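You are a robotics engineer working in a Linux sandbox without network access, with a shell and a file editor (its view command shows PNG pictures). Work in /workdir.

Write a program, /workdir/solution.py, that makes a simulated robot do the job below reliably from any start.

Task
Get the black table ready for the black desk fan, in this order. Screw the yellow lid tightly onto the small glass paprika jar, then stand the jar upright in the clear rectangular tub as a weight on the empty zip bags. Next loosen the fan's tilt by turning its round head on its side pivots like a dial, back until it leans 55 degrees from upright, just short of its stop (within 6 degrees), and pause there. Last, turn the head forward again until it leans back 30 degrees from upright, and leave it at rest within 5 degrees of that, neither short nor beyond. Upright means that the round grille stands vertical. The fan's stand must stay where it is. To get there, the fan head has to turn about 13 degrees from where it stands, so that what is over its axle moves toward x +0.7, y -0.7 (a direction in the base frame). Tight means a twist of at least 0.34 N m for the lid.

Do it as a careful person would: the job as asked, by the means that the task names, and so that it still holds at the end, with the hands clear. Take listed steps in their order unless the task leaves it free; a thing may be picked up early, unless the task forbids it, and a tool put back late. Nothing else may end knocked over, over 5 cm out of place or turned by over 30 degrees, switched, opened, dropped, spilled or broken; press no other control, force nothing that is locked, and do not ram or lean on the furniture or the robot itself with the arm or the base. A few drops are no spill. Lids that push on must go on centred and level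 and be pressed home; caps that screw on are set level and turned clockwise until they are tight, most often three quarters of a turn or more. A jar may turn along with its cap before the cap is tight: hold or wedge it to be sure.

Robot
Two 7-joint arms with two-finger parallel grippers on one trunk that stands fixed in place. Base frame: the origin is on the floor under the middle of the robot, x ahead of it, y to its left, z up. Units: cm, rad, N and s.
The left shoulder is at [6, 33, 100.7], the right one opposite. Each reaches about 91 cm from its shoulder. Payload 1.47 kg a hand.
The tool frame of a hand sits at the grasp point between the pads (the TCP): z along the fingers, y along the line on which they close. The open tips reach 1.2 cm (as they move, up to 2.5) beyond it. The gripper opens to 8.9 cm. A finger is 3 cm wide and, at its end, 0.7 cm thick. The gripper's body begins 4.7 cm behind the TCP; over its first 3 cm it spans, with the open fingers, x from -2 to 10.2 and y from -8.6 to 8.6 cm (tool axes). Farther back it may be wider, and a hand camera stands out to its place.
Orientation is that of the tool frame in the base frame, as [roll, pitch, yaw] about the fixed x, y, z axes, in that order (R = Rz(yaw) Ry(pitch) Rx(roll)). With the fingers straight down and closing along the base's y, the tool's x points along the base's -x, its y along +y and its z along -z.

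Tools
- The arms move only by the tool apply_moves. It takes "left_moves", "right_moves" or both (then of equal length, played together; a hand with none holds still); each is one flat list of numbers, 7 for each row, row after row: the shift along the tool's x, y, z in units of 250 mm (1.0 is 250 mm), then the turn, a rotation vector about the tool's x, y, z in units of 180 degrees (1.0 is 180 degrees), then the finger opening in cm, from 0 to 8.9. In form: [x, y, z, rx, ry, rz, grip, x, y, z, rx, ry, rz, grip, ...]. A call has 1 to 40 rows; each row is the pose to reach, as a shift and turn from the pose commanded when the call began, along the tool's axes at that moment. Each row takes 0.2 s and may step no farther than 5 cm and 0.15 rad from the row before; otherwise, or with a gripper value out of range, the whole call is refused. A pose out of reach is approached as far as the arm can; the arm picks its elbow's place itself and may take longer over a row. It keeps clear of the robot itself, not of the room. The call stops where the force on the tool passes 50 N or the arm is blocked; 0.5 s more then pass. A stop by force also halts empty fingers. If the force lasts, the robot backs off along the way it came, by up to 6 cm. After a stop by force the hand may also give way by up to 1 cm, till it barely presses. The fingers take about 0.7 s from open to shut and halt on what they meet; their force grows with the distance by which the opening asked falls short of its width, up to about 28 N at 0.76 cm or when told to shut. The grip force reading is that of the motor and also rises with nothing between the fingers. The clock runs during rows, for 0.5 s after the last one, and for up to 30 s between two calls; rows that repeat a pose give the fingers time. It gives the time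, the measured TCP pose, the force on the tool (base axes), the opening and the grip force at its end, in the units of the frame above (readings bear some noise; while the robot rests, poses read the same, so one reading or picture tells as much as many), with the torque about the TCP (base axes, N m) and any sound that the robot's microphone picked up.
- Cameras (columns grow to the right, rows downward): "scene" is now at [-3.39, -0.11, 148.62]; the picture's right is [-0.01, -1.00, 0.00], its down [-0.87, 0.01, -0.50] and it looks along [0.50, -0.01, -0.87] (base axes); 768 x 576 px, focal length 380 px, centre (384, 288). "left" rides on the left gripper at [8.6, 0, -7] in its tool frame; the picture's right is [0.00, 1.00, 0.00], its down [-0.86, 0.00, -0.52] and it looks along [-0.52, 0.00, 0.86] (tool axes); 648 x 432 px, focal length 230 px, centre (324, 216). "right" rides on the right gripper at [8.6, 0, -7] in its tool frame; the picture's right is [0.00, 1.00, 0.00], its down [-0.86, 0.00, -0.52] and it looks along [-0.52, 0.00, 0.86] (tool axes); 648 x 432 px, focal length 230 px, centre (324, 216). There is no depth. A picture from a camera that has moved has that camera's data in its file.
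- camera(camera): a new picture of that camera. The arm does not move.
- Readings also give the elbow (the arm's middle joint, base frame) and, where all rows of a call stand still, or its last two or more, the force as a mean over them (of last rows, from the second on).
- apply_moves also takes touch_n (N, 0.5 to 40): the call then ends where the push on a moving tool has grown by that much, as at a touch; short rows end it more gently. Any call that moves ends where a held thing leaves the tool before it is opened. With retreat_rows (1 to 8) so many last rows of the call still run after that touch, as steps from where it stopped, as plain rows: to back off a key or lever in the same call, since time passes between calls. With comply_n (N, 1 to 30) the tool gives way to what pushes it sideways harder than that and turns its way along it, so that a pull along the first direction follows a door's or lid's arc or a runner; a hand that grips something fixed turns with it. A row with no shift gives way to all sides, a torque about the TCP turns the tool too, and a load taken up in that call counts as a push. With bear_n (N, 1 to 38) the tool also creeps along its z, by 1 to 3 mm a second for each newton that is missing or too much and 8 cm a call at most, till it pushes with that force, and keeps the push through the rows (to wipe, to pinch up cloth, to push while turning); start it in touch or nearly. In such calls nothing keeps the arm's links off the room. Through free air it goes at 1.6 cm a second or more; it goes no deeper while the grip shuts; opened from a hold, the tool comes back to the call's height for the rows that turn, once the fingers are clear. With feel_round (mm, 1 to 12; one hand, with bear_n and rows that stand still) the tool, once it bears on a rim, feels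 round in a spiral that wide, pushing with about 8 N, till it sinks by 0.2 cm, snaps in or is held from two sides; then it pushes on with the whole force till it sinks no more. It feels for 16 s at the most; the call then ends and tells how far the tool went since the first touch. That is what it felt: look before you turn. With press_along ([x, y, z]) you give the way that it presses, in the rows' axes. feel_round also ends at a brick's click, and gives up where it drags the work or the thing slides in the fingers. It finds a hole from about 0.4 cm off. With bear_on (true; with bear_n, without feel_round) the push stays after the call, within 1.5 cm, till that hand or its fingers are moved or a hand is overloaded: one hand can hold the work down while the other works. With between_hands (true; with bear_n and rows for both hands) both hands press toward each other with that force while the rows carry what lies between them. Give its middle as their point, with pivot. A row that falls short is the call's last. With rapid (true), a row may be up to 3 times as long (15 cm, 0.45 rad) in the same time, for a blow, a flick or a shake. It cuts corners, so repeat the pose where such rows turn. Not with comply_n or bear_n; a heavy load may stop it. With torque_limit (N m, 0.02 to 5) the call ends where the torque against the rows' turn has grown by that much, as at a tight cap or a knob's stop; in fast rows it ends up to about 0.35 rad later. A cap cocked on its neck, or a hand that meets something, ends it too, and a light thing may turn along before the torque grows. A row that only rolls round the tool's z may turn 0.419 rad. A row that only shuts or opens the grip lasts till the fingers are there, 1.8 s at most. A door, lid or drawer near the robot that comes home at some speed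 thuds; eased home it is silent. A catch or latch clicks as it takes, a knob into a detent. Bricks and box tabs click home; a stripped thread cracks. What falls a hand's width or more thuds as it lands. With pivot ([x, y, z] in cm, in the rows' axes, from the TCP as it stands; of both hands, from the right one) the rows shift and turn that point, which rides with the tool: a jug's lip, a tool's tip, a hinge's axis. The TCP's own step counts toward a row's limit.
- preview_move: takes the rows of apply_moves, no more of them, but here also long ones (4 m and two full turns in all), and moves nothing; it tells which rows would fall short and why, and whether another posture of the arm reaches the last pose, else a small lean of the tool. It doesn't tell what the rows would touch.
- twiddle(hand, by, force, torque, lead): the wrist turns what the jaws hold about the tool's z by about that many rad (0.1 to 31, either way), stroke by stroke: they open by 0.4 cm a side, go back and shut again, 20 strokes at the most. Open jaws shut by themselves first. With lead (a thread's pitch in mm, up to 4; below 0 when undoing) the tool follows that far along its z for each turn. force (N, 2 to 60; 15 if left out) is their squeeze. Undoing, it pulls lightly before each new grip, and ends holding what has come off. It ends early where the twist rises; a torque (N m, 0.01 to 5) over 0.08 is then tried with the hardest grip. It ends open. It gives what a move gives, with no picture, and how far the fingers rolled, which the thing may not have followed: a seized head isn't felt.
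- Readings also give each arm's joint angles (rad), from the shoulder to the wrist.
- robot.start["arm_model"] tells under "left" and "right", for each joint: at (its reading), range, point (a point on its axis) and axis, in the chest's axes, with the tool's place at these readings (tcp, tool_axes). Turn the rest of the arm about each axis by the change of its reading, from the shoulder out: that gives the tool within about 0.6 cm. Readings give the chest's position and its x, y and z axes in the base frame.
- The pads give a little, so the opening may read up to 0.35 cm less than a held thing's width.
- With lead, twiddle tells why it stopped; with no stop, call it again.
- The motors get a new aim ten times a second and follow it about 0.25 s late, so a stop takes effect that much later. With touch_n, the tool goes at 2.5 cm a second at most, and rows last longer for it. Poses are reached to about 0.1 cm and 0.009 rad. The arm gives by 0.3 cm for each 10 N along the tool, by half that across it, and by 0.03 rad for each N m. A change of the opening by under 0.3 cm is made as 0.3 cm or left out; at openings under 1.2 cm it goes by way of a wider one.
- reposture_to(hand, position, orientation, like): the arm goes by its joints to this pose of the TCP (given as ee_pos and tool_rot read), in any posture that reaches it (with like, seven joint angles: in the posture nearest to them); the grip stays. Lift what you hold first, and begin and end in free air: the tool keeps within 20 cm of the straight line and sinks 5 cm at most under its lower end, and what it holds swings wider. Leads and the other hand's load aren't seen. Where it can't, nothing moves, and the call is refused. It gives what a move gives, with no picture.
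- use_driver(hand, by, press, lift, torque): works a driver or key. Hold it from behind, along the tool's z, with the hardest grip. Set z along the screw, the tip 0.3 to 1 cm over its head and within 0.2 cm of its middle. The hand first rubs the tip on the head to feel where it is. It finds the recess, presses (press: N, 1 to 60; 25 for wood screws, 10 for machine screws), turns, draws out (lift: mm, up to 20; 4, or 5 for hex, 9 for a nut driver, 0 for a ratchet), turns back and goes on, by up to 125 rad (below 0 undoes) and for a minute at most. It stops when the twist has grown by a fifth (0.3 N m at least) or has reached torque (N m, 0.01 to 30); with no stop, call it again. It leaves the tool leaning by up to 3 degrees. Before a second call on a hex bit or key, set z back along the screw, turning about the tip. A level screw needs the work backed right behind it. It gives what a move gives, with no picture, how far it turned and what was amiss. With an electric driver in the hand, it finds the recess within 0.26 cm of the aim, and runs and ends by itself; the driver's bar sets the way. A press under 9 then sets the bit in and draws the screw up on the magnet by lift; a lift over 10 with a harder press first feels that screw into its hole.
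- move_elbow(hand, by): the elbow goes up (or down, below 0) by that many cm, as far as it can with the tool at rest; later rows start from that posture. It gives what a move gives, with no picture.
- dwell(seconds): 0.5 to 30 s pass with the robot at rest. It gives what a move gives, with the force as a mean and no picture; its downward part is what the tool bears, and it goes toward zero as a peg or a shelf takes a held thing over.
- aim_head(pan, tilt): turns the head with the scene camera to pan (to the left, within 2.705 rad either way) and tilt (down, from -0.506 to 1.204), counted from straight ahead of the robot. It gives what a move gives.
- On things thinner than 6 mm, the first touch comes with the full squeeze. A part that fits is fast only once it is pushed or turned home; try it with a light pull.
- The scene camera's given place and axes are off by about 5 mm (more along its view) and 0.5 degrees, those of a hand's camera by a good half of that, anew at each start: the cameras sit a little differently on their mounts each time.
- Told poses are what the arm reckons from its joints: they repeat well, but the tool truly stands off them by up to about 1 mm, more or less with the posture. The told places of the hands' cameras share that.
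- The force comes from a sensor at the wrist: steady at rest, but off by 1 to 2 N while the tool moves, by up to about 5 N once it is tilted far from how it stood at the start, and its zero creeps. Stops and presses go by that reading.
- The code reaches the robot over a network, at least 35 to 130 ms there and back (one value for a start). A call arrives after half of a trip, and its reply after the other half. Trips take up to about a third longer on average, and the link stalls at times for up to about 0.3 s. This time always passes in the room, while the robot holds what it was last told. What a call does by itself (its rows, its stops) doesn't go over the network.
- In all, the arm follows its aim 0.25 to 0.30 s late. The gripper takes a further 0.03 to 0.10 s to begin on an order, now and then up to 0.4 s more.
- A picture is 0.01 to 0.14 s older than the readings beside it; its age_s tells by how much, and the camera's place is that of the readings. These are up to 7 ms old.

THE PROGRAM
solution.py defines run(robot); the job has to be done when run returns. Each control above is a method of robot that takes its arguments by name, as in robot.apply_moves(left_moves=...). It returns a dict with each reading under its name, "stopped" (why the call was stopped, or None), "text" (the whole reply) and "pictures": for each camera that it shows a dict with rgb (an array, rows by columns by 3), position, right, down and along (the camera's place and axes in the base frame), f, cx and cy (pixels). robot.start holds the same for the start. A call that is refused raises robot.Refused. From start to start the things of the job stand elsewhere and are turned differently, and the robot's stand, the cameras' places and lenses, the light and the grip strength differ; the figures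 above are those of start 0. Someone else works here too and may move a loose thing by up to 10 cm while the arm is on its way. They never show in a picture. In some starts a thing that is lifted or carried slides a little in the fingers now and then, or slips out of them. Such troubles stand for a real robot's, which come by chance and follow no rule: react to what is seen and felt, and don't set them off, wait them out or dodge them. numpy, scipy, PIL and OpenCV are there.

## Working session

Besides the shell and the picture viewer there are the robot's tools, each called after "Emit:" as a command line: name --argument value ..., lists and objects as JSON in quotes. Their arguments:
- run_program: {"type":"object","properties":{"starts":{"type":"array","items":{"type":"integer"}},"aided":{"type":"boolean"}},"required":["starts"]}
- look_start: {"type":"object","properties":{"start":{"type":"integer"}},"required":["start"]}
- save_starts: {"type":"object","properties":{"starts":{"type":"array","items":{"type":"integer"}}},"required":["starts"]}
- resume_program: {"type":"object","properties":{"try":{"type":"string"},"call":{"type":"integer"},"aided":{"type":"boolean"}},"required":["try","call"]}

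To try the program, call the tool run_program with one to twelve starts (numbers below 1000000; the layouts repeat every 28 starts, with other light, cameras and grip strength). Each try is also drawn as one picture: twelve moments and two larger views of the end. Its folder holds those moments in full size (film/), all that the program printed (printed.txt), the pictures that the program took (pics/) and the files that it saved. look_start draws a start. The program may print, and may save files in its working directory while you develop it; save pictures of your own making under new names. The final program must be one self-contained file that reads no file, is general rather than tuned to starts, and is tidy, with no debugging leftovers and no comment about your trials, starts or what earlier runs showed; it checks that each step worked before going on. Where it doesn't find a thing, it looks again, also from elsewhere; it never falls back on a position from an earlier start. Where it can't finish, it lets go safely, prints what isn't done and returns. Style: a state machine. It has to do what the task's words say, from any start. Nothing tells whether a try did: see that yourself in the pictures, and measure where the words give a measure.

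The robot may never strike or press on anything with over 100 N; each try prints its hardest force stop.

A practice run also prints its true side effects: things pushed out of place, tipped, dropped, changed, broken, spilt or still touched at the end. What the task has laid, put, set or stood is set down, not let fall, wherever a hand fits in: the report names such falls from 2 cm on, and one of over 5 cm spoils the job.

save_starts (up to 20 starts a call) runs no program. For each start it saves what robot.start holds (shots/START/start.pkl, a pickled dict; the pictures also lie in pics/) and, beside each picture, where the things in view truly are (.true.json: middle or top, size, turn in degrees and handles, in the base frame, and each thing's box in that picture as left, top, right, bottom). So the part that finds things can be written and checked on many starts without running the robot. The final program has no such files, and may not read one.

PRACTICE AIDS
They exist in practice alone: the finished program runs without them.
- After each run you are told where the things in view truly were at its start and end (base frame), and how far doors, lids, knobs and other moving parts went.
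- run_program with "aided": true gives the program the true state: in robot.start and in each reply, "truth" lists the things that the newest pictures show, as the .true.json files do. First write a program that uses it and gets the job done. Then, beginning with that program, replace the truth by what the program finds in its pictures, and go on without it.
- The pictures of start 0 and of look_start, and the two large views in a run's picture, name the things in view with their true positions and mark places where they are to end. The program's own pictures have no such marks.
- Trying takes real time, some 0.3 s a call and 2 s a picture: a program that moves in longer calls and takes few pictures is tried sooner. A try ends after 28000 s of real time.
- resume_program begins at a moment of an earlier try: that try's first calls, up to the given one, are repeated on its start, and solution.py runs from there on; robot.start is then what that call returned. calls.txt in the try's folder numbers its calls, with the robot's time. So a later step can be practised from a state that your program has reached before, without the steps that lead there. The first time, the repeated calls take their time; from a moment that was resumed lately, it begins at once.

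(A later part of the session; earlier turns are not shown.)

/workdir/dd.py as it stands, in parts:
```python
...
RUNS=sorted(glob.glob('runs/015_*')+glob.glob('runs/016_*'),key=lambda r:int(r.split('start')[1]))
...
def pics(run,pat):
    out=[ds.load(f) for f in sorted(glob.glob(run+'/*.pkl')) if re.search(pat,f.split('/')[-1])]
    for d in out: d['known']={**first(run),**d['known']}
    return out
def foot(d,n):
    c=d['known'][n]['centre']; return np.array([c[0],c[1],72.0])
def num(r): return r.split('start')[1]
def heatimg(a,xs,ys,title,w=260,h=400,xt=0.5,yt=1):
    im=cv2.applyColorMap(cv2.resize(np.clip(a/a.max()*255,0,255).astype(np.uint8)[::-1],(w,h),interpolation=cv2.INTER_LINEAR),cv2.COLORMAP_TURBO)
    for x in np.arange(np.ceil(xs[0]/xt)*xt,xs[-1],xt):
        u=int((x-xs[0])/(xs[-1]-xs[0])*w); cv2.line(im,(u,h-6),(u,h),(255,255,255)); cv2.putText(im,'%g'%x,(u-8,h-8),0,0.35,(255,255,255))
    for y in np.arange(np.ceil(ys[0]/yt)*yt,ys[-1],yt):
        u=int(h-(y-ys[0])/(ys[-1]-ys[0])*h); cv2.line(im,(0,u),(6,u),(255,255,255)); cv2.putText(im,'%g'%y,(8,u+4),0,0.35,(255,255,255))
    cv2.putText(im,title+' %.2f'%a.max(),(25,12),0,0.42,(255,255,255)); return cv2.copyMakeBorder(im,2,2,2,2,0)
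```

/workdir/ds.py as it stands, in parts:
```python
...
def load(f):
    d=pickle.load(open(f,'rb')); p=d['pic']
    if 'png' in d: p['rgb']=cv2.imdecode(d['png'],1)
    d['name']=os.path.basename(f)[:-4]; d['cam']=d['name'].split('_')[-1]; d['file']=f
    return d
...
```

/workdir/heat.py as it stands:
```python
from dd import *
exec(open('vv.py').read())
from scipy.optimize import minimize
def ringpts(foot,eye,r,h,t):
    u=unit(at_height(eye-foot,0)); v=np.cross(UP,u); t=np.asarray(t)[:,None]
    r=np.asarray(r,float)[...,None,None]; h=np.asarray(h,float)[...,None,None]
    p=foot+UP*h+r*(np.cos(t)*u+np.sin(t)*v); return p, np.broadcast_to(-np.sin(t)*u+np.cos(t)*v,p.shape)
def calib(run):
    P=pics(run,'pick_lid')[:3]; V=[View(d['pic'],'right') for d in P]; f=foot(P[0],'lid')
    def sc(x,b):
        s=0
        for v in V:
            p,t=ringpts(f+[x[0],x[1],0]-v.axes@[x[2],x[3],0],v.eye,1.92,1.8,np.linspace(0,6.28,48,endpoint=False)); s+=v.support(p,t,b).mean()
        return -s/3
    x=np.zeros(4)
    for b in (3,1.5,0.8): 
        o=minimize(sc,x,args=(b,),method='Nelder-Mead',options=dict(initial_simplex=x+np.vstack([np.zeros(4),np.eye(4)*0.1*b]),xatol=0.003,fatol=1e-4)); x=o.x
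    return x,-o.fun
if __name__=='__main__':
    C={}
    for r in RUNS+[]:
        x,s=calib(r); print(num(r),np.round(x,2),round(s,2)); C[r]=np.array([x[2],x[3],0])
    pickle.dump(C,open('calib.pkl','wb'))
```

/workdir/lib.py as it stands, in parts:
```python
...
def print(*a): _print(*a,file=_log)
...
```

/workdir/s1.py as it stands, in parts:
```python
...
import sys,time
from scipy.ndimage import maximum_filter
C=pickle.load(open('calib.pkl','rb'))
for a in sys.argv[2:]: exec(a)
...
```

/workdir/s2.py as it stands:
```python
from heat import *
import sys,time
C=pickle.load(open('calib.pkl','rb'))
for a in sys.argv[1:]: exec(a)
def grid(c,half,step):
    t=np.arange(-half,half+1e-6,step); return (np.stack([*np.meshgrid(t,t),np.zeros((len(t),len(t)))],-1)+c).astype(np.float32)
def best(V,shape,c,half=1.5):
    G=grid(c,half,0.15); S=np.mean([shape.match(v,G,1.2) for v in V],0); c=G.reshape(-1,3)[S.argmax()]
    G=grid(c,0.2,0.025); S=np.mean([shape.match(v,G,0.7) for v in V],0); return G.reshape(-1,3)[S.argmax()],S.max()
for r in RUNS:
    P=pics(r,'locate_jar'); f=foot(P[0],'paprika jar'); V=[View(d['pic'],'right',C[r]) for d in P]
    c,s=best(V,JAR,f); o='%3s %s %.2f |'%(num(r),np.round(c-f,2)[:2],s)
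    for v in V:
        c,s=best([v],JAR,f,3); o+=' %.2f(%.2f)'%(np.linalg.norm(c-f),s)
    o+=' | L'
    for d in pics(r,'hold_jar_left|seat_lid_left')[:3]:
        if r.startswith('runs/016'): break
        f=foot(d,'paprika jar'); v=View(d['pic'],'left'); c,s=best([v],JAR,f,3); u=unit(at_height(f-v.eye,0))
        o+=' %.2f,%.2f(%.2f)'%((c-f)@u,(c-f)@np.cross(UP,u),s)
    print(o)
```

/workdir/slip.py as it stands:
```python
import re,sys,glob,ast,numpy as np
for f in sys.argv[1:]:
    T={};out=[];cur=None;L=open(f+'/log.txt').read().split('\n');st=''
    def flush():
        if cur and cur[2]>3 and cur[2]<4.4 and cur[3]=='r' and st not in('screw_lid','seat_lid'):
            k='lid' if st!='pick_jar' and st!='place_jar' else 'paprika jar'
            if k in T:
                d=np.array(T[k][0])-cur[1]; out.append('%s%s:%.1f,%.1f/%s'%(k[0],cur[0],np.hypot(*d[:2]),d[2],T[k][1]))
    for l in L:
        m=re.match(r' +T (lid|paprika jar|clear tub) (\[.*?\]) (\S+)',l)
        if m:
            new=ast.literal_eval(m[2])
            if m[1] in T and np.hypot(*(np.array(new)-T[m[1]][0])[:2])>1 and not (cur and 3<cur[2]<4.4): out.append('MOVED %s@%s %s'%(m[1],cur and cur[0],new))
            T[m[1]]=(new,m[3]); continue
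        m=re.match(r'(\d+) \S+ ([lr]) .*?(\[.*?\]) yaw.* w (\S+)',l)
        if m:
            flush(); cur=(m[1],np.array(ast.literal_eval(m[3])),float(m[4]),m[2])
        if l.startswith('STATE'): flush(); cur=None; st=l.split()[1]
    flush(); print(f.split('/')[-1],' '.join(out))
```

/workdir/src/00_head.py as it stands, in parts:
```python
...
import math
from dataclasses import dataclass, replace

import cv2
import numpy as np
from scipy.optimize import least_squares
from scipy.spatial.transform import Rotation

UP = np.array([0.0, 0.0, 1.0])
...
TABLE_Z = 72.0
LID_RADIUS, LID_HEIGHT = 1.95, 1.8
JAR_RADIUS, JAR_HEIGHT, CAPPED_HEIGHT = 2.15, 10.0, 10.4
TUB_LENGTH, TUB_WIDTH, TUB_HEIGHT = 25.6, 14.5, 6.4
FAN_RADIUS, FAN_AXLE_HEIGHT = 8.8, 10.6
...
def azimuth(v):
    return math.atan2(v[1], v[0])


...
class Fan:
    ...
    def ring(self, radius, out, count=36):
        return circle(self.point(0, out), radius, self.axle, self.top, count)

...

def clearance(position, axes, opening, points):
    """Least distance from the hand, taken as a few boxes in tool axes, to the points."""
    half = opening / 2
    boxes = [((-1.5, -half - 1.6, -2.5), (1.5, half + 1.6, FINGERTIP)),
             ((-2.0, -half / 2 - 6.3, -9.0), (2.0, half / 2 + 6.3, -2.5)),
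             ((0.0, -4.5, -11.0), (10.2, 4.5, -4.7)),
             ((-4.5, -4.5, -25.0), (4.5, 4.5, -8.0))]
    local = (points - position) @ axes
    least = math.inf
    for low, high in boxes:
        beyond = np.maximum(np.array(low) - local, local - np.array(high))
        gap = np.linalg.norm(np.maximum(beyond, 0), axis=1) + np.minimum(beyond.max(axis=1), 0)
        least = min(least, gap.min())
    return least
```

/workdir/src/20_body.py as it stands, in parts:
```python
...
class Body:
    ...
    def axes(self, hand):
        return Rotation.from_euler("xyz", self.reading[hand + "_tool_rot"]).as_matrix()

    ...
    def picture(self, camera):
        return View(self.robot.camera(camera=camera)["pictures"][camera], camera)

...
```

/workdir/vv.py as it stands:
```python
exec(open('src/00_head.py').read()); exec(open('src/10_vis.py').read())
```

View /workdir/v/a.png

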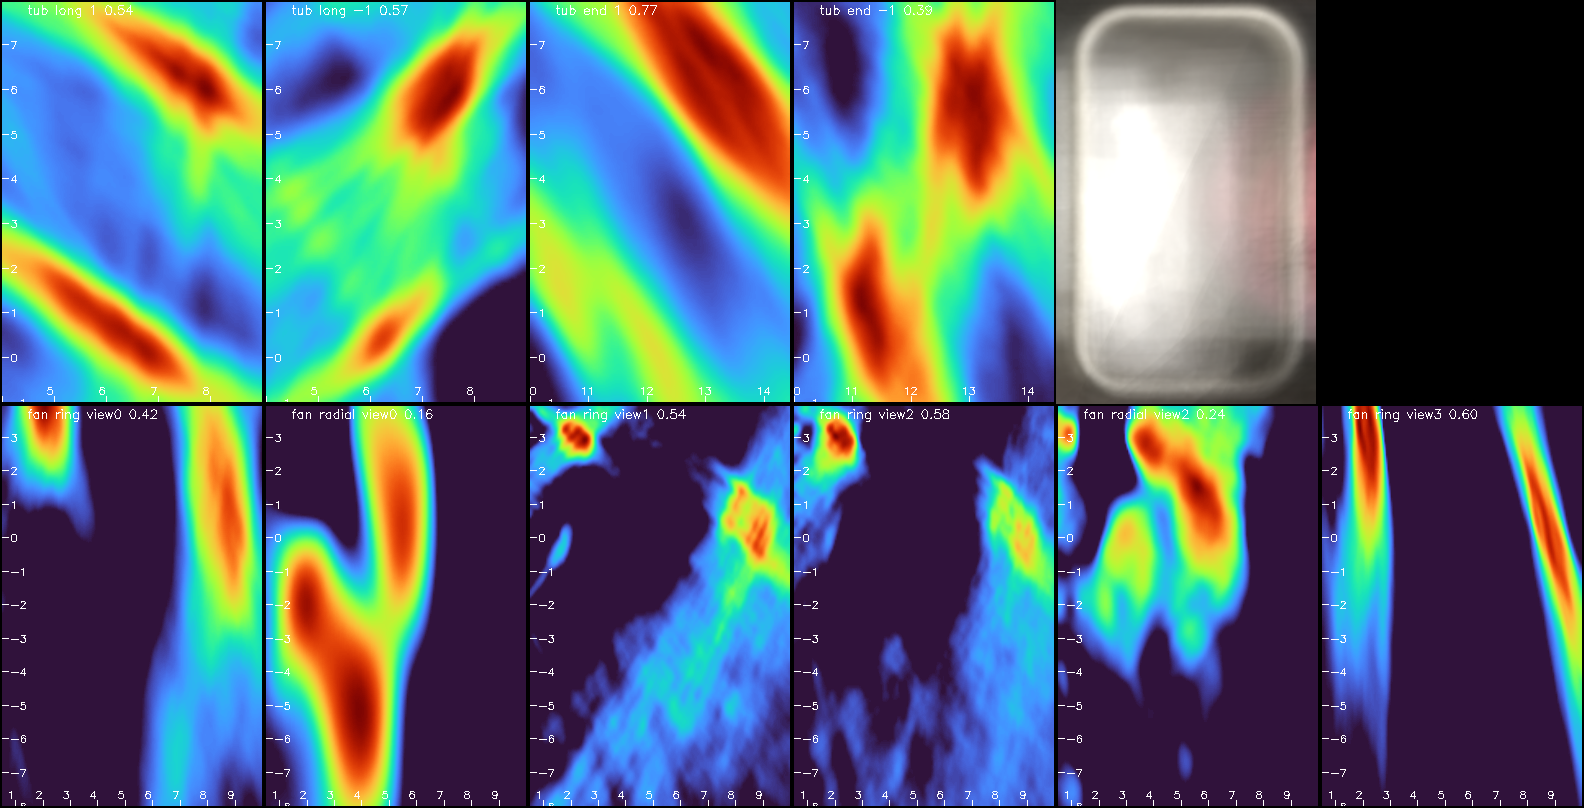

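```bash
cd /workdir; ls runs/015_start1/*.pkl | xargs -n1 basename | tr '\n' ' '; for r in runs/015_*; do echo $r $(ls $r/*.pkl | wc -l); done
```

```text
004_survey_scene.pkl 005_survey_left.pkl 007_survey_right.pkl 009_survey_right.pkl 011_pick_lid_right.pkl 013_pick_lid_right.pkl 015_pick_lid_right.pkl 018_pick_lid_right.pkl 020_pick_lid_right.pkl 022_pick_lid_right.pkl 025_hold_jar_right.pkl 027_hold_jar_right.pkl 029_hold_jar_right.pkl 032_hold_jar_left.pkl 034_hold_jar_left.pkl 035_hold_jar_right.pkl 037_hold_jar_left.pkl 039_hold_jar_left.pkl 041_seat_lid_right.pkl 043_seat_lid_right.pkl 044_seat_lid_left.pkl 046_seat_lid_left.pkl 048_screw_lid_left.pkl 055_screw_lid_left.pkl 061_screw_lid_left.pkl 067_screw_lid_left.pkl 073_screw_lid_left.pkl 092_pick_jar_scene.pkl 093_pick_jar_left.pkl 095_pick_jar_right.pkl 097_pick_jar_right.pkl 100_pick_jar_right.pkl 102_pick_jar_right.pkl 104_place_jar_right.pkl 105_place_jar_scene.pkl 106_place_jar_left.pkl 111_place_jar_right.pkl 114_place_jar_scene.pkl 115_place_jar_left.pkl 116_tilt_back_scene.pkl 118_tilt_back_right.pkl 120_tilt_back_right.pkl 122_tilt_back_right.pkl 140_tilt_forward_scene.pkl 142_tilt_forward_right.pkl 144_tilt_forward_right.pkl 146_tilt_forward_right.pkl 175_tilt_forward_scene.pkl 177_tilt_forward_right.pkl 179_tilt_forward_right.pkl 181_tilt_forward_right.pkl runs/015_start1 51
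runs/015_start10 48
runs/015_start12 51
runs/015_start17 53
runs/015_start2 53
runs/015_start20 44
runs/015_start3 47
runs/015_start4 44
runs/015_start5 48
runs/015_start7 50
```

```bash
cd /workdir; sed -i "s/P=pics(r,'locate_jar');/P=pics(r,'locate_jar|hold_jar_right')[:3];/" s2.py; python s2.py; python ds.py 4 0.62 runs/015_start7/1{1[6-9],2,4,7,8}*tilt*.pkl runs/015_start7/*hold_jar_left.pkl  && echo ok
```

```text
  1 [0.02 0.12] 0.50 | 0.15(0.51) 0.16(0.47) 0.10(0.54) | L 0.16,-0.24(0.45) 0.09,-0.26(0.34) 0.38,-0.19(0.39)
  2 [0.03 0.05] 0.50 | 0.13(0.32) 0.08(0.55) 0.06(0.65) | L -0.02,0.07(0.41) 0.05,0.09(0.36) 0.01,0.05(0.45)
  3 [0.02 0.08] 0.52 | 0.20(0.39) 0.15(0.58) 0.04(0.66) | L 0.20,0.49(0.44) 0.27,0.36(0.40) -0.01,0.34(0.45)
  4 [0.   0.03] 0.54 | 0.08(0.41) 0.03(0.63) 0.03(0.58) | L 0.40,0.07(0.51) 0.40,0.02(0.35) 0.43,-0.06(0.43)
  5 [-0.12 -0.  ] 0.51 | 0.08(0.56) 0.17(0.43) 0.13(0.54) | L 0.03,-0.07(0.55) 0.08,0.00(0.45) 0.10,-0.04(0.44)
  6 [-0.08  0.07] 0.54 | 0.13(0.45) 0.06(0.61) 0.16(0.60) | L
  7 [-0.05  0.1 ] 0.49 | 0.12(0.45) 0.08(0.56) 0.09(0.46) | L 0.19,-0.26(0.52) 0.27,-0.19(0.53) 0.06,-0.22(0.49)
  8 [0.05 0.  ] 0.52 | 0.08(0.37) 0.09(0.68) 0.09(0.58) | L
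  9 [0.   0.05] 0.42 | 0.06(0.36) 0.05(0.48) 0.04(0.45) | L
 10 [0.03 0.05] 0.52 | 0.06(0.37) 0.07(0.58) 0.06(0.62) | L 0.11,-0.25(0.40) 0.30,-0.38(0.41) 0.08,-0.41(0.41)
 11 [-0.02 -0.05] 0.47 | 0.13(0.46) 0.06(0.60) 0.22(0.41) | L
 12 [-0.03 -0.02] 0.52 | 0.06(0.53) 0.05(0.51) 0.06(0.54) | L 0.31,-0.26(0.51) 0.32,-0.15(0.46) 0.17,-0.10(0.42)
 13 [-0.03 -0.  ] 0.51 | 0.04(0.50) 0.05(0.61) 0.06(0.42) | L
 15 [ 0.   -0.03] 0.49 | 0.09(0.38) 0.02(0.61) 0.09(0.53) | L
 16 [0.03 0.  ] 0.53 | 0.06(0.49) 0.00(0.59) 0.03(0.51) | L
 17 [0.12 0.05] 0.53 | 0.23(0.48) 0.21(0.54) 0.09(0.62) | L -0.01,0.20(0.39) 0.48,0.29(0.34) 0.28,0.11(0.36)
 19 [-0.03  0.08] 0.51 | 0.07(0.45) 0.08(0.56) 0.13(0.57) | L
 20 [-0.03  0.05] 0.51 | 0.13(0.46) 0.05(0.61) 0.08(0.50) | L -0.08,-0.25(0.53) 0.04,-0.24(0.50) -0.10,-0.27(0.46)
 32 [0.05 0.03] 0.54 | 0.11(0.43) 0.08(0.56) 0.08(0.64) | L
 45 [0.05 0.02] 0.53 | 0.28(0.40) 0.06(0.60) 0.05(0.60) | LTraceback (most recent call last):
  File "/workdir/ds.py", line 17, in <module>
    d=load(f); i=d['pic']['rgb'][...,::-1]
  File "/workdir/ds.py", line 3, in load
    d=pickle.load(open(f,'rb')); p=d['pic']
                  ~~~~^^^^^^^^
FileNotFoundError: [Errno 2] No such file or directory: 'runs/015_start7/11[6-9]*tilt*.pkl'
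```

```bash
cd /workdir; python ds.py 3 0.82 $(ls runs/015_start7/*tilt*right.pkl) && echo ok
```

```text
ok
```

View /workdir/v/a.png

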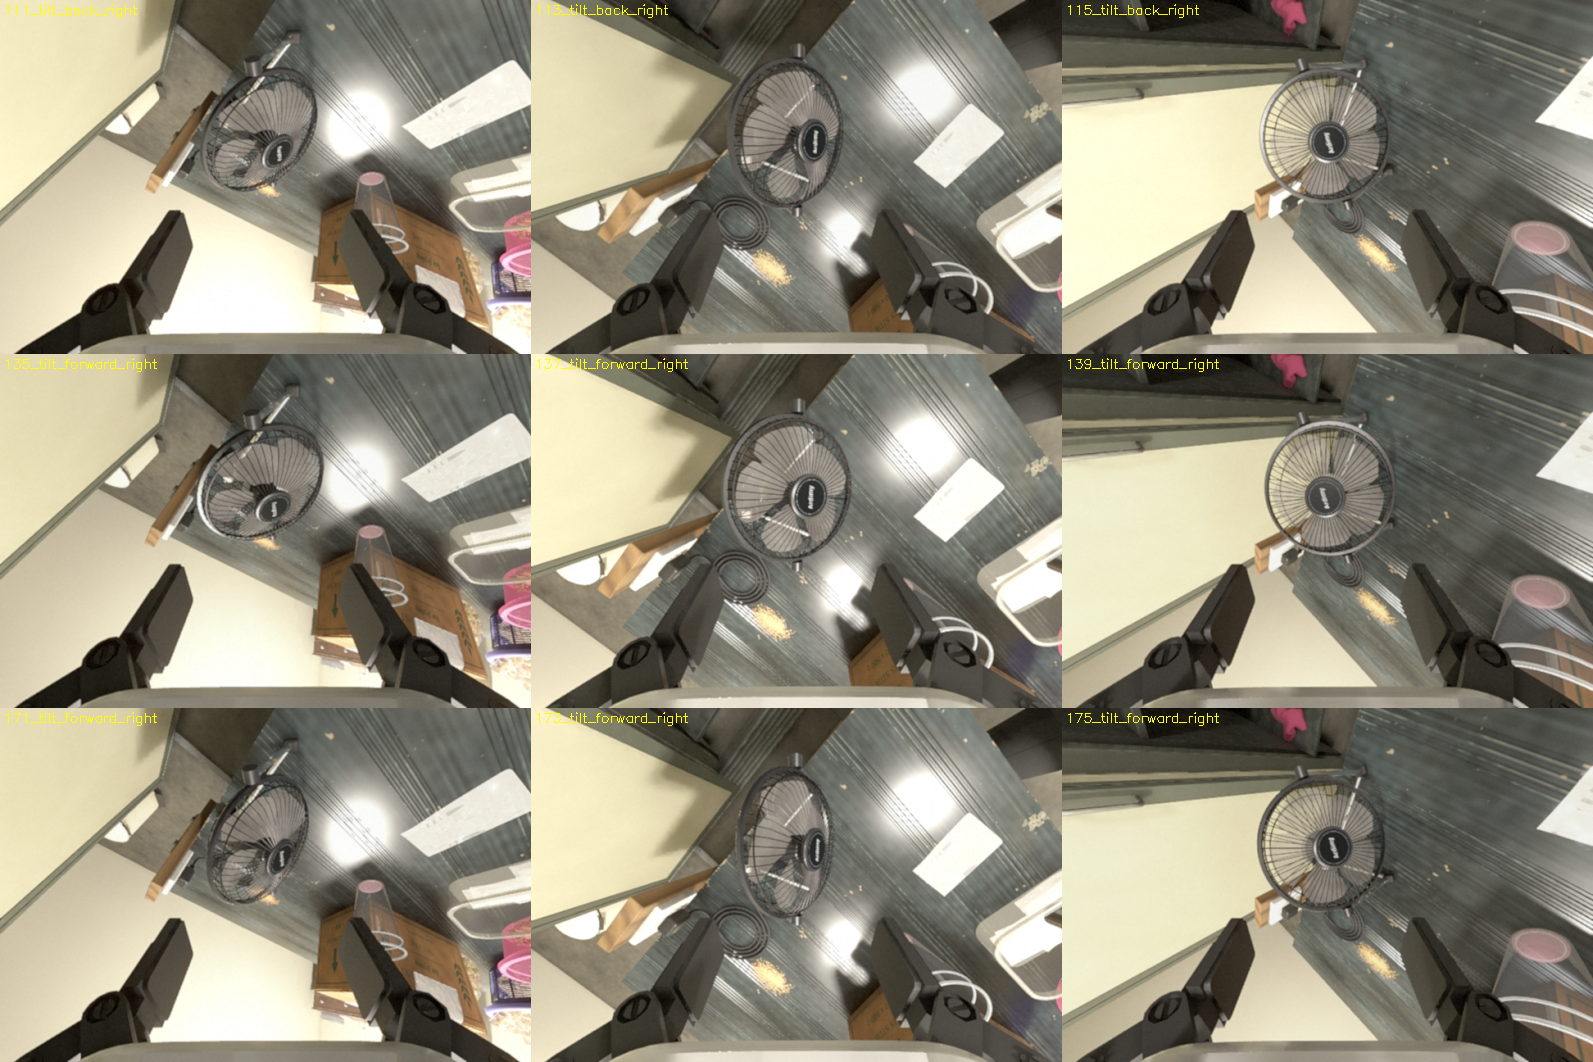

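```bash
cd /workdir; grep -h -A3 'seat_lid.*feel_round' runs/015_start{1,2,17}/log.txt | cut -c1-420; grep -h ' T lid' runs/015_start*/log.txt runs/016*/log.txt | awk '$6>0' | awk '{print $5,$6}' | sort | uniq -c | sort -k3 -n | tail -8; python slip.py runs/015_start{2,17} 2>&1 | head -30
```

```text
45 hold_still/seat_lid r {'bear_n': 10, 'feel_round': 4} [43.13, -11.82, 83.54] yaw 0.28 F [-2.8, 7.1, 5.9] Mz 0.0 w 3.92 
      T lid [43.1, -11.9, 81.8] 0 -45.0
      T paprika jar [43.1, -11.8, 77.0] 0 6.0
, tilt: [-0.099, 1.0]
--
45 hold_still/seat_lid r {'bear_n': 10, 'feel_round': 4} [46.12, -10.65, 83.47] yaw 0.32 F [-1.6, 0.1, 7.7] Mz 0.03 w 3.85 
      T lid [46.1, -10.6, 81.7] 0 43.0
      T paprika jar [46.1, -10.6, 77.0] 0 118.0
, tilt: [-0.098, 1.002]
--
45 hold_still/seat_lid r {'bear_n': 10, 'feel_round': 4} [56.0, 0.23, 83.5] yaw 1.05 F [1.6, 1.4, 7.2] Mz 0.0 w 3.91 
      T lid [56.0, 0.2, 81.7] 0 -1.0
      T paprika jar [56.0, 0.2, 77.0] 0 119.0
, tilt: [-0.098, 0.998]
      1 80.4] 45
      1 86.3] 45
      2 86.1] 45
      1 80.3] 46
      1 74.1] 90
      1 74.6] 90
      3 74.2] 90
      1 74.1] 91
015_start2 l21:0.0,-1.7/0 l23:0.0,-1.8/0 l24:0.0,-1.8/0 l26:0.0,-1.7/0 l28:0.0,-1.7/0 l30:0.0,-1.7/0 p92:0.0,-1.6/0 p94:0.1,-1.5/0 p96:0.0,-1.6/0 p97:0.1,-1.7/0 p98:0.1,-1.6/0 p99:0.1,-1.6/0
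015_start17 l21:0.1,-1.7/0 l23:0.0,-1.7/0 l24:0.1,-1.8/0 l26:0.1,-1.8/0 l28:0.1,-1.8/0 l30:0.0,-1.8/0 p92:0.1,-5.0/0 p94:0.2,-5.0/0 p96:0.1,-5.1/0 p97:0.1,-5.0/0 p98:0.1,-5.0/0 p99:0.1,-5.0/0
```

```bash
cd /workdir; grep -h -A6 'seat_lid.*feel_round' runs/015_start{1,3}/log.txt | cut -c1-420 | grep -v ' T '; cat slip.py; for r in runs/015_* runs/016_* runs/017*; do python slip.py $r 2>&1 | tr ' ' '\n' | grep -E '^l|^0' | cut -d: -f2 | uniq | sed -n '1p;2p;$p' | tr '\n' ' '; echo; done; grep -l ' T lid.*\] 4[56] ' runs/01[567]*/log.txt
```

```text
45 hold_still/seat_lid r {'bear_n': 10, 'feel_round': 4} [43.13, -11.82, 83.54] yaw 0.28 F [-2.8, 7.1, 5.9] Mz 0.0 w 3.92 
, tilt: [-0.099, 1.0]
46 pic 046_seat_lid_left
STATE screw_lid
47 screw_lid r {'bear_n': 8, 'torque_limit': 0.25} [43.11, -11.83, 83.46] yaw -0.92 F [-4.1, 6.8, 7.8] Mz 0.04 w 3.92 
--
45 hold_still/seat_lid r {'bear_n': 10, 'feel_round': 4} [47.02, -16.46, 83.5] yaw 0.28 F [0.1, 0.5, 1.2] Mz 0.0 w 3.88 STOP stopped in row 3 (right hand): it sank and bears again, or is held from two sides; the commanded pose is now the measured one
, tilt: [-0.099, 1.002]
stopped in row 3 (right hand): it sank and bears again, or is held from two sides; the commanded pose is now the measured one
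46 pic 046_seat_lid_left
STATE screw_lid
47 screw_lid r {'bear_n': 8, 'torque_limit': 0.25} [47.06, -16.4, 83.43] yaw -0.92 F [-2.3, 0.5, 7.0] Mz 0.04 w 3.88 
import re,sys,glob,ast,numpy as np
for f in sys.argv[1:]:
    T={};out=[];cur=None;L=open(f+'/log.txt').read().split('\n');st=''
    def flush():
        if cur and cur[2]>3 and cur[2]<4.4 and cur[3]=='r' and st not in('screw_lid','seat_lid'):
            k='lid' if st!='pick_jar' and st!='place_jar' else 'paprika jar'
            if k in T:
                d=np.array(T[k][0])-cur[1]; out.append('%s%s:%.1f,%.1f/%s'%(k[0],cur[0],np.hypot(*d[:2]),d[2],T[k][1]))
    for l in L:
        m=re.match(r' +T (lid|paprika jar|clear tub) (\[.*?\]) (\S+)',l)
        if m:
            new=ast.literal_eval(m[2])
            if m[1] in T and np.hypot(*(np.array(new)-T[m[1]][0])[:2])>1 and not (cur and 3<cur[2]<4.4): out.append('MOVED %s@%s %s'%(m[1],cur and cur[0],new))
            T[m[1]]=(new,m[3]); continue
        m=re.match(r'(\d+) \S+ ([lr]) .*?(\[.*?\]) yaw.* w (\S+)',l)
        if m:
            flush(); cur=(m[1],np.array(ast.literal_eval(m[3])),float(m[4]),m[2])
        if l.startswith('STATE'): flush(); cur=None; st=l.split()[1]
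    flush(); print(f.split('/')[-1],' '.join(out))
015_start1 0.1,-1.8/0 0.1,-1.8/0 
015_start10 0.0,-1.8/0 lid@111 
015_start12 0.1,-1.7/0 0.1,-1.7/0 
015_start17 0.1,-1.7/0 0.0,-1.8/0 
015_start2 0.0,-1.7/0 0.0,-1.7/0 
015_start20 0.0,-1.7/0 lid@104 
015_start3 0.1,-1.8/0 lid@123 
015_start4 0.0,-1.8/0 0.1,-1.6/0 
015_start5 0.1,-1.8/0 lid@105 
015_start7 0.0,-1.8/0 0.1,-1.7/0 
016_start11 0.1,-1.7/0 0.1,-1.8/0 
016_start13 0.1,-1.8/0 0.1,-1.8/0 
016_start15 0.1,-1.7/0 0.1,-1.8/0 
016_start16 0.1,-1.8/0 0.0,-1.7/0 
016_start19 0.0,-1.8/0 0.1,-1.3/0 
016_start32 0.1,-1.8/0 0.0,-1.9/0 
016_start45 0.0,-1.7/0 lid@31 
016_start6 0.0,-1.8/0 0.0,-1.8/0 
016_start8 0.0,-1.8/0 0.1,-1.8/1 
016_start9 0.1,-1.7/0 0.1,-1.7/0 
017_start15 017_start15 
runs/015_start5/log.txt
```

```bash
cd /workdir; cat > src/10_vis.py <<'E'


# ---------------------------------------------------------------- seeing

class View:
    """A picture with its camera. shift corrects the camera's told place, in its own axes."""

    def __init__(self, picture, slack, shift=(0, 0, 0)):
        self.slack = slack
        self.rgb = np.asarray(picture["rgb"], np.float32)
        self.axes = np.column_stack([picture["right"], picture["down"], picture["along"]])
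        self.eye = np.asarray(picture["position"], float) + self.axes @ shift
        self.focal, self.centre = float(picture["f"]), np.array([picture["cx"], picture["cy"]], float) - 0.5
        self.blurred = {}

        # The way that edges run, as a doubled angle, so that clutter sums to nothing.
        tone = cv2.GaussianBlur(np.sqrt(self.rgb + 8), (0, 0), 0.7)
        gx, gy = cv2.Scharr(tone, -1, 1, 0) / 32, cv2.Scharr(tone, -1, 0, 1) / 32
        xx, yy, xy = (gx * gx).mean(axis=2), (gy * gy).mean(axis=2), (gx * gy).mean(axis=2)
        strength = np.sqrt((xx + yy) * (xx + yy + 0.25)) + 1e-4
        self.edges = np.dstack([yy - xx, -2 * xy]) / strength[..., None]

        red, green, blue = np.moveaxis(self.rgb, 2, 0)
        self.yellow = np.clip((np.minimum(red, green) - blue) / (np.maximum(red, green) + 30) * 5 - 0.6, 0, 1)

    def project(self, points):
        local = (points - self.eye) @ self.axes
        return self.centre + self.focal * local[..., :2] / np.maximum(local[..., 2:], 0.1)

    @staticmethod
    def sample(layer, pixels):
        count = pixels.size // 2
        sheet = np.resize(pixels.astype(np.float32), (count // 512 + 1, 512, 2))
        values = cv2.remap(layer, sheet, None, cv2.INTER_LINEAR)
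        return values.reshape(-1, *layer.shape[2:])[:count].reshape(*pixels.shape[:-1], *layer.shape[2:])

    def support(self, points, tangents, step):
        """How well the picture's edges follow the contour points, from -1 to 1; step sets the blur."""
        distance = np.linalg.norm(points.reshape(-1, 3).mean(axis=0) - self.eye)
        blur = 0.35 * int(np.clip(step * self.focal / distance, 2, 12))
        if blur not in self.blurred:
            self.blurred[blur] = cv2.GaussianBlur(self.edges, (0, 0), blur)
        pixels = self.project(points)
        dx, dy = np.moveaxis(self.project(points + 0.05 * tangents) - pixels, -1, 0)
        along, askew = np.moveaxis(self.sample(self.blurred[blur], pixels), -1, 0)
        return ((along * (dx * dx - dy * dy) + askew * 2 * dx * dy) / (dx * dx + dy * dy + 1e-9)).mean(axis=-1)


def headings(yaws):
    return np.stack([np.cos(yaws), np.sin(yaws), 0 * yaws], axis=-1)


def on_table(poses, height):
    return poses[..., None, :3] * [1, 1, 0] + UP * (TABLE_Z + height)


@dataclass
class RoundShape:
    """An upright round thing; a pose is the middle of its foot."""
    arcs: list     # radius, height, first and last angle from the side that faces the eye
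    wall: list     # radius and height along its side
    yellow: list   # distance toward the eye and height of spots that are yellow

    def __call__(self, view, poses, step):
        toward = (view.eye - poses[..., None, :]) * [1, 1, 0]
        distance = np.linalg.norm(toward, axis=-1, keepdims=True) + 1e-6
        near = toward / distance
        aside = np.cross(UP, near)
        points, tangents = [], []
        for radius, height, first, last in self.arcs:
            t = np.linspace(first, last, round((last - first) * 4))[:, None]
            points.append(UP * height + radius * (np.cos(t) * near + np.sin(t) * aside))
            tangents.append(np.cos(t) * aside - np.sin(t) * near)
        radius, height = np.array(self.wall).T[..., None]
        cosine = np.minimum(radius / distance, 1)
        for side in (-1, 1):
            outward = cosine * near + side * np.sqrt(1 - cosine ** 2) * aside
            points.append(UP * height + radius * outward)
            tangents.append(UP + outward * (radius[-1] - radius[0]) / (height[-1] - height[0]))
        score = view.support(poses[..., None, :] + np.concatenate(points, -2), np.concatenate(tangents, -2), step)
        if self.yellow:
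            out, height = np.array(self.yellow).T[..., None]
            spots = view.project(poses[..., None, :] + near * out + UP * height)
            score = score * np.minimum(0.3 + 1.4 * view.sample(view.yellow, spots).mean(axis=-1), 1)
        return score


def lid_parts(z):
    """Arcs, wall and yellow spots of the lid with its lower edge at the height z."""
    return ([(1.93, z + 1.75, -3.0, 3.0), (1.9, z, -1.0, 1.0)], [(1.97, z + 0.7), (1.97, z + 1.3)],
            [(1.9, z + 0.6), (1.9, z + 1.2), (0.9, z + 1.8), (-0.9, z + 1.8)])


LABEL_ARCS = [(2.15, 0.8, -1.2, 1.2), (2.12, 5.9, -1.2, 1.2), (1.85, 6.9, -1.0, 1.0)]
MOUTH_ARCS = [(1.65, JAR_HEIGHT, -3.0, 3.0), (1.3, 8.4, 2.2, 4.1)]
JAR_WALL = [(2.2, h) for h in np.arange(0.8, 7.6, 0.6)]
CAP_ARCS, _, CAP_SPOTS = lid_parts(CAPPED_HEIGHT - LID_HEIGHT)

lid_shape = RoundShape(*lid_parts(0))
open_jar_shape = RoundShape(LABEL_ARCS + MOUTH_ARCS, JAR_WALL, [])
capped_jar_shape = RoundShape(LABEL_ARCS + CAP_ARCS, JAR_WALL, CAP_SPOTS)
cup_shape = RoundShape([(4.3, 15.0, -3.0, 3.0), (4.2, 13.0, -3.0, 3.0), (2.45, 0.55, -3.0, 3.0)],
                       [(2.75 + 0.11 * h, h) for h in range(1, 11)], [])


def tub_shape(view, poses, step):
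    """The tub's rim, a rectangle with round corners; a pose is x, y and yaw."""
    corner = 3.3
    half = np.array([TUB_LENGTH, TUB_WIDTH]) / 2 - corner
    angles = np.repeat(np.arange(16) * math.tau / 16, [6, 1, 1, 1, 12, 1, 1, 1] * 2)
    normals = np.column_stack([np.cos(angles), np.sin(angles)]).round(6)
    rim = half * np.sign(normals) + corner * normals
    for axis, count in ((0, 12), (1, 6)):
        rim[normals[:, axis] == 0, axis] = np.tile(np.linspace(-1, 1, count), 2) * half[axis]
    along, across = headings(poses[..., 2:3]), headings(poses[..., 2:3] + math.pi / 2)
    points = on_table(poses, TUB_HEIGHT) + along * rim[:, :1] + across * rim[:, 1:]
    return view.support(points, across * normals[:, :1] - along * normals[:, 1:], step)


def fan_shape(view, poses, step):
    """Rim and hub of the fan's grille; a pose is x, y, yaw and tilt."""
    back, axle = headings(poses[..., 2:3]), headings(poses[..., 2:3] + math.pi / 2)
    sine, cosine = np.sin(poses[..., 3:4, None]), np.cos(poses[..., 3:4, None])
    top, front = back * sine + UP * cosine, UP * sine - back * cosine
    rings = np.array([(radius, out, t) for radius, out, count in FAN_RINGS
                      for t in np.arange(count) * math.tau / count])
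    radius, out, t = rings.T[..., None]
    points = on_table(poses, FAN_AXLE_HEIGHT) + front * out + radius * (np.cos(t) * axle + np.sin(t) * top)
    return view.support(points, np.cos(t) * top - np.sin(t) * axle, step)

FAN_RINGS = [(8.85, 0.1, 32), (8.2, 1.0, 16), (2.1, 3.05, 12), (2.5, 2.9, 12)]


def search(views, shape, ranges, keep_off=()):
    """The best pose on the grid that the ranges span, x and y first, and how well it matches."""
    poses = np.stack(np.meshgrid(*ranges, indexing="ij"), axis=-1)
    step = ranges[0][1] - ranges[0][0]
    total = 0
    for view in views:
        scores = shape(view, poses, step)
        reach = 2 * round(view.slack / step) + 1
        total = total + 0.98 * maximum_filter(scores, reach, axes=(0, 1)) + 0.02 * scores
    for other in keep_off:
        total[np.linalg.norm(poses[..., :2] - other[:2], axis=-1) < 3.5] = -1
    return poses.reshape(total.size, -1)[total.argmax()], total.max() / len(views)


def refine(views, shape, pose, steps):
    """Climb from the pose to the nearest best match, with ever shorter steps."""
    ways = np.array(list(product(*[(0, -s, s) if s else (0,) for s in steps])))
    for scale in (1, 0.5, 0.25, 0.1):
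        for _ in range(12):
            scores = np.mean([shape(view, pose + ways * scale, 2 * steps[0] * scale) for view in views], axis=0)
            pose = pose + ways[scores.argmax()] * scale
            if scores.argmax() == 0:
                break
    return pose, scores.max()


def around(middle, reach, step):
    return middle + np.arange(-round(reach / step), round(reach / step) + 1) * step
E
python - <<'E'
import re
s=open('/workdir/src/00_head.py').read()
s=s.replace("from scipy.optimize import least_squares\n","from scipy.ndimage import maximum_filter\n").replace("from dataclasses import dataclass, replace\n","from dataclasses import dataclass, replace\nfrom itertools import product\n")
s=s.replace("25.6, 14.5, 6.4","26.0, 15.1, 6.1")
open('/workdir/src/00_head.py','w').write(s)
E
cat > s3.py <<'E'
from dd import *
exec(open('vv.py').read())
import sys,time
C=pickle.load(open('calib.pkl','rb'))
def mk(d,r=None):
    if r and d['cam']=='right' and r in C: return View(d['pic'],0.1,C[r])
    return View(d['pic'],0.9 if d['cam']=='scene' else 0.45)
def tfan(d):
    t=d['known']['fan head']; return np.array([*t['pivot'][:2],azimuth(t['axis'])-math.pi/2,math.radians(t['now'])])
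def ttub(d):
    t=d['known']['clear tub']; return np.array([*t['centre'][:2],math.radians(t['yaw'])%math.pi-math.pi/2])
for a in sys.argv[2:]: exec(a)
if sys.argv[1]=='coarse':
  for r in RUNS:
    P=pics(r,'survey')[:4]; V=[mk(d) for d in P]; t0=time.time()
    R=[np.arange(26,66,0.4),np.arange(-38,14,0.4),[72.]]
    p,s=search(V,lid_shape,R); _,s2=search(V,lid_shape,R,[p]); o='%2s lid %.1f %.2f/%.2f'%(num(r),np.linalg.norm(p-foot(P[0],'lid')),s,s2)
    R=[np.arange(26,58,0.8),np.arange(0,40,0.8),np.arange(-0.6,0.61,0.075)]
    p,s=search(V,tub_shape,R); _,s2=search(V,tub_shape,R,[p]); o+=' tub %s %.2f/%.2f'%(np.round(p-ttub(P[0]),2),s,s2); t1=time.time()
    R=[np.arange(50,78,0.8),np.arange(-36,-4,0.8),np.arange(-1.6,0.1,0.2),[0.55,0.75,0.95]]
    p,s=search(V,fan_shape,R); _,s2=search(V,fan_shape,R,[p]); o+=' fan %s %.2f/%.2f'%(np.round(p-tfan(P[0]),2),s,s2)
    print(o,'%.1f %.1f'%(t1-t0,time.time()-t1))
if sys.argv[1]=='fan':
  rng=np.random.default_rng(0)
  for r in ['runs/014_start0','runs/015_start1','runs/015_start7','runs/015_start12']:
    P=pics(r,'fan_views|tilt_.*right')
    for k in range(0,len(P),3):
        V=[mk(d,r) for d in P[k:k+3]]; t=tfan(P[k]); o=''
        for j in range(2):
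            p,s=refine(V,fan_shape,t+rng.uniform(-1,1,4)*[.8,.8,.15,.15],[0.4,0.4,0.06,0.06]); o+=' %s %.2f |'%(np.round((p-t)*[1,1,57.3,57.3],2),s)
        print(num(r),round(t[3]*57.3,1),o)
E
python s3.py coarse > /tmp/a & python s3.py fan; wait; cat /tmp/a
```

```text
0 42.0  [ 0.12 -0.41 -3.25 -2.29] 0.47 | [ 0.14 -0.4  -3.32 -2.07] 0.47 |
0 53.7  [-0.03 -0.4  -0.59 -3.91] 0.52 | [-0.03 -0.41 -1.04 -3.86] 0.52 |
0 28.6  [ 0.08 -0.39 -0.86  1.08] 0.44 | [ 0.09 -0.4  -0.85  1.15] 0.44 |
1 42.0  [0.08 0.21 0.3  0.19] 0.53 | [ 0.1   0.   -3.12 -1.91] 0.53 |
1 55.5  [ 0.06  0.19 -1.28  1.9 ] 0.64 | [ 0.04  0.18 -1.48  1.85] 0.64 |
1 29.0  [-0.03  0.07 -0.44 -2.44] 0.49 | [-0.01  0.04 -0.39 -2.7 ] 0.49 |
7 42.0  [ 0.07 -0.07 -1.08 -1.04] 0.47 | [-0.2  -0.11 -1.1  -1.2 ] 0.47 |
7 54.1  [-0.22  0.17  3.96  2.27] 0.56 | [ 0.09  0.06 -1.36 -2.57] 0.53 |
7 30.4  [-0.02  0.14  1.19  1.76] 0.44 | [-0.06  0.13  1.02  1.84] 0.44 |
12 42.0  [-0.04 -0.17 -2.58 -1.8 ] 0.46 | [-0.05 -0.17 -2.6  -1.55] 0.46 |
12 56.0  [-0.09  0.14  0.85  2.33] 0.57 | [-0.08  0.14  0.71  2.61] 0.57 |
12 28.6  [ 0.02  0.13 -0.04  1.34] 0.43 | [ 0.02  0.12 -0.32  1.33] 0.43 |
 1 lid 0.3 0.74/0.12 tub [ 0.3   0.4  -0.02] 0.58/0.33 fan [-0.4  -0.   -0.01  0.02] 0.43/0.15 3.4 4.7
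 2 lid 0.2 0.84/0.11 tub [ 0.1   0.   -0.02] 0.55/0.38 fan [ 0.2   0.4  -0.01  0.02] 0.35/0.18 3.4 4.3
 3 lid 0.6 0.83/0.11 tub [ 0.1   1.   -0.02] 0.57/0.37 fan [ 0.2  -0.2  -0.01  0.02] 0.37/0.17 2.9 4.4
 4 lid 0.6 0.84/0.11 tub [ 0.1   0.4  -0.02] 0.60/0.34 fan [ 0.2  -0.   -0.01  0.02] 0.36/0.16 2.8 4.2
 5 lid 0.4 0.86/0.11 tub [-0.2  -0.2   0.02] 0.62/0.39 fan [ 0.2  -0.2  -0.01  0.02] 0.35/0.17 2.8 4.3
 6 lid 0.6 0.82/0.12 tub [-0.7   0.2  -0.02] 0.50/0.33 fan [ 0.1  -0.2  -0.01  0.02] 0.37/0.16 3.0 4.3
 7 lid 0.3 0.78/0.16 tub [ 0.3   0.4  -0.02] 0.58/0.33 fan [ 0.3  -0.   -0.01  0.02] 0.39/0.16 2.7 4.0
 8 lid 0.2 0.84/0.14 tub [ 0.1   0.   -0.02] 0.45/0.31 fan [ 0.2   0.4  -0.01  0.02] 0.38/0.17 2.7 4.9
 9 lid 0.3 0.74/0.13 tub [ 0.3  -0.4  -0.02] 0.54/0.28 fan [-0.5  -0.   -0.01  0.02] 0.41/0.15 2.9 4.0
10 lid 0.0 0.84/0.14 tub [ 0.1   0.2  -0.02] 0.59/0.37 fan [-0.6  -0.2  -0.01  0.02] 0.36/0.15 2.6 4.1
11 lid 0.6 0.71/0.14 tub [ 0.1   0.4  -0.02] 0.55/0.32 fan [ 0.2  -0.   -0.01  0.02] 0.34/0.15 2.8 4.2
12 lid 0.4 0.63/0.12 tub [ 0.1   0.6  -0.01] 0.66/0.39 fan [ 0.2  -0.2  -0.01  0.02] 0.34/0.16 3.0 3.7
13 lid 0.4 0.83/0.14 tub [ 0.1   0.2  -0.02] 0.51/0.32 fan [ 0.2  -0.2  -0.01  0.02] 0.35/0.14 2.9 4.2
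15 lid 0.2 0.77/0.14 tub [ 0.9   0.   -0.02] 0.45/0.27 fan [ 1.   -0.4  -0.01  0.02] 0.36/0.16 2.9 4.0
16 lid 0.4 0.86/0.11 tub [ 0.1   0.   -0.02] 0.48/0.33 fan [ 0.1   0.4  -0.01  0.02] 0.37/0.17 2.8 4.7
17 lid 0.0 0.82/0.13 tub [-0.6   0.4   0.02] 0.63/0.39 fan [ 0.2  -0.2  -0.01  0.02] 0.33/0.16 2.8 4.2
19 lid 0.2 0.84/0.11 tub [-0.1   0.2  -0.02] 0.56/0.33 fan [-0.   -0.2  -0.01  0.02] 0.36/0.16 3.0 4.3
20 lid 0.3 0.84/0.13 tub [0.6  0.1  0.02] 0.54/0.32 fan [ 0.4  -0.4  -0.01  0.02] 0.40/0.19 2.8 4.3
32 lid 0.2 0.85/0.12 tub [ 0.1  -0.4  -0.02] 0.56/0.32 fan [-0.6  -0.   -0.01  0.02] 0.35/0.18 2.8 4.2
45 lid 0.0 0.83/0.11 tub [ 0.2  -0.4   0.02] 0.58/0.33 fan [ 0.2  -0.2  -0.01  0.02] 0.38/0.15 2.9 4.4
```

```bash
cd /workdir; cat > s4.py <<'E'
import sys; sys.argv=['','x']; exec(open('s3.py').read())
ims=[]
for r,ks in (('runs/015_start1',(0,1,2,7)),('runs/015_start12',(3,4,5,6))):
    P=pics(r,'tilt_.*right')
    for k in ks:
        d=P[k]; t=tfan(d); F=Fan(np.array([t[0],t[1],82.6]),t[2],t[3]); d['pic']['position']=mk(d,r).eye; d['pic']['cx']=d['pic']['cx']-0.5; d['pic']['cy']=d['pic']['cy']-0.5
        ims.append(ds.cut(d,F.pivot,11.5,400,[F.ring(8.85,0.1,16),F.ring(2.3,3.0,8)],gamma=0.6))
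ds.sheet(ims,4)
E
python s4.py && echo ok
```

```text
ok
```

View /workdir/v/a.png

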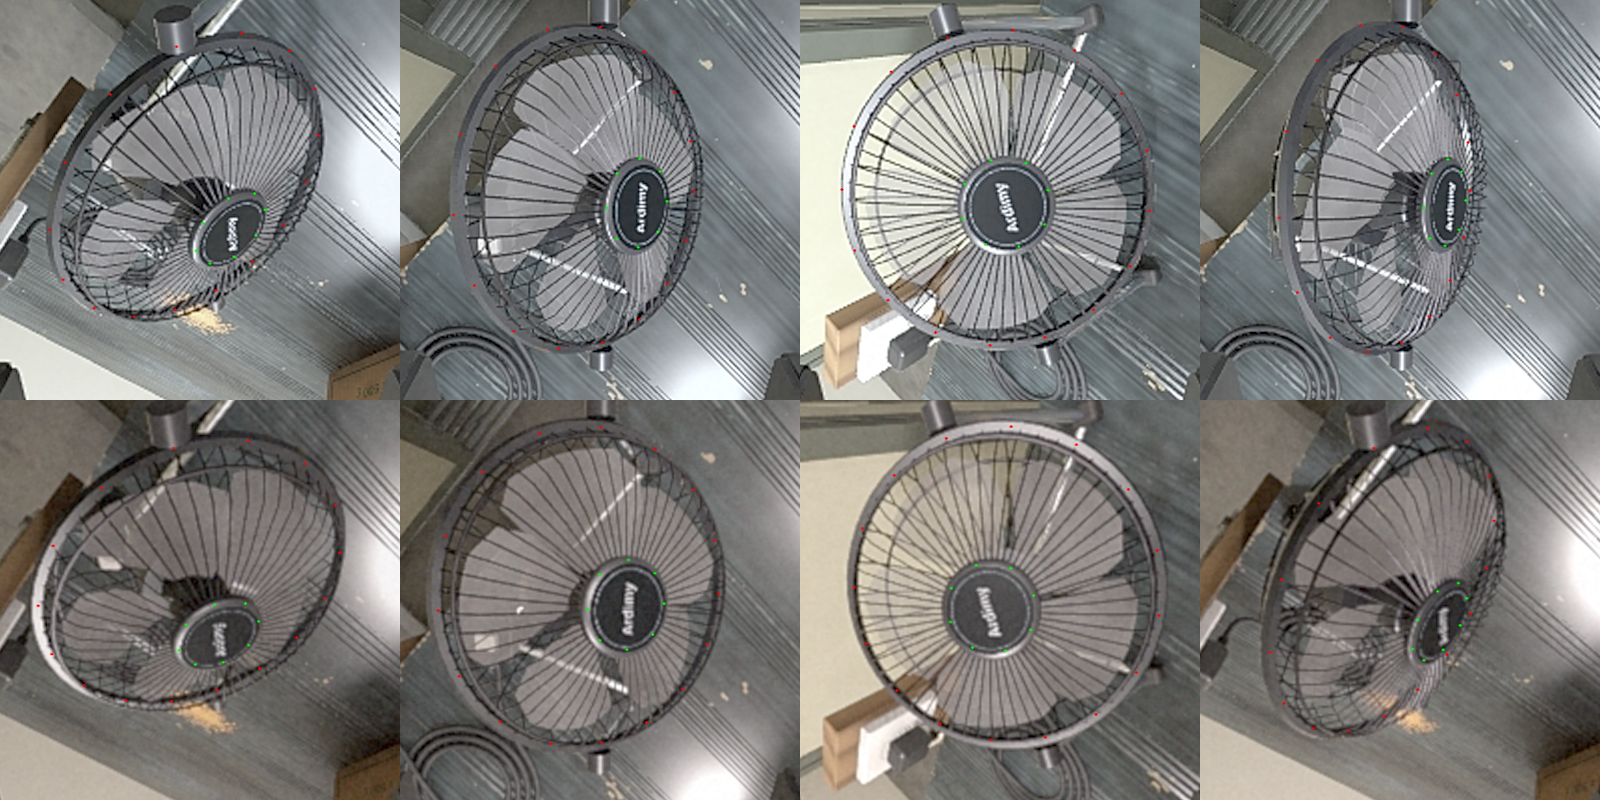

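```bash
cd /workdir; cat > s5.py <<'E'
import sys; sys.argv=['','x']; exec(open('s3.py').read())
ims=[]
def sup(v,p,tg):
    px=v.project(p); dx,dy=np.moveaxis(v.project(p+0.05*tg)-px,-1,0); a,b=np.moveaxis(v.sample(v.edges,px),-1,0)
    return (a*(dx*dx-dy*dy)+b*2*dx*dy)/(dx*dx+dy*dy+1e-9)
data=[]
for r in ['runs/015_start1','runs/015_start7','runs/015_start12']:
    for d in pics(r,'tilt_.*right'):
        t=tfan(d); data.append((mk(d,r),Fan(np.array([t[0],t[1],82.6]),t[2],t[3])))
for r in RUNS:
    for d in pics(r,'locate_jar|pick_lid|survey_right')[:9]:
        t=tfan(d); F=Fan(np.array([t[0],t[1],82.6]),t[2],t[3]); v=mk(d,r); px=v.project(F.pivot)
        if 60<px[0]<590 and 40<px[1]<250 and np.linalg.norm(v.eye-F.pivot)<32: data.append((v,F))
print(len(data))
t=np.linspace(0,math.tau,60,endpoint=False)[:,None]
for rs,ns in ((np.arange(7,9.8,0.04),np.arange(-1.5,2.8,0.05)),(np.arange(1.2,3.4,0.03),np.arange(1.8,4,0.04))):
    Rr,Nn=np.meshgrid(rs,ns); A=np.zeros((3,*Rr.shape)); n=np.zeros(3)
    for v,F in data:
        rad=np.cos(t)*F.axle+np.sin(t)*F.top; p=F.pivot+Rr[...,None,None]*rad+Nn[...,None,None]*F.front
        s=sup(v,p,np.cross(F.front,rad)+0*p); e=v.eye-(F.pivot+rad*rs.mean()+F.front*ns.mean()); e/=np.linalg.norm(e,axis=1,keepdims=True); f=(e*rad).sum(1)
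        for k,m in enumerate((f>0.15,abs(f)<=0.15,f<-0.15)): A[k]+=s[...,m].sum(-1); n[k]+=m.sum()
    for k in range(3): ims.append(heatimg(A[k]/n[k],rs,ns,('near','mid','far')[k],yt=0.5))
    ims.append(heatimg(A.sum(0)/n.sum(),rs,ns,'all',yt=0.5))
ds.sheet(ims,4)
E
python s5.py && echo ok
```

```text
33
ok
```

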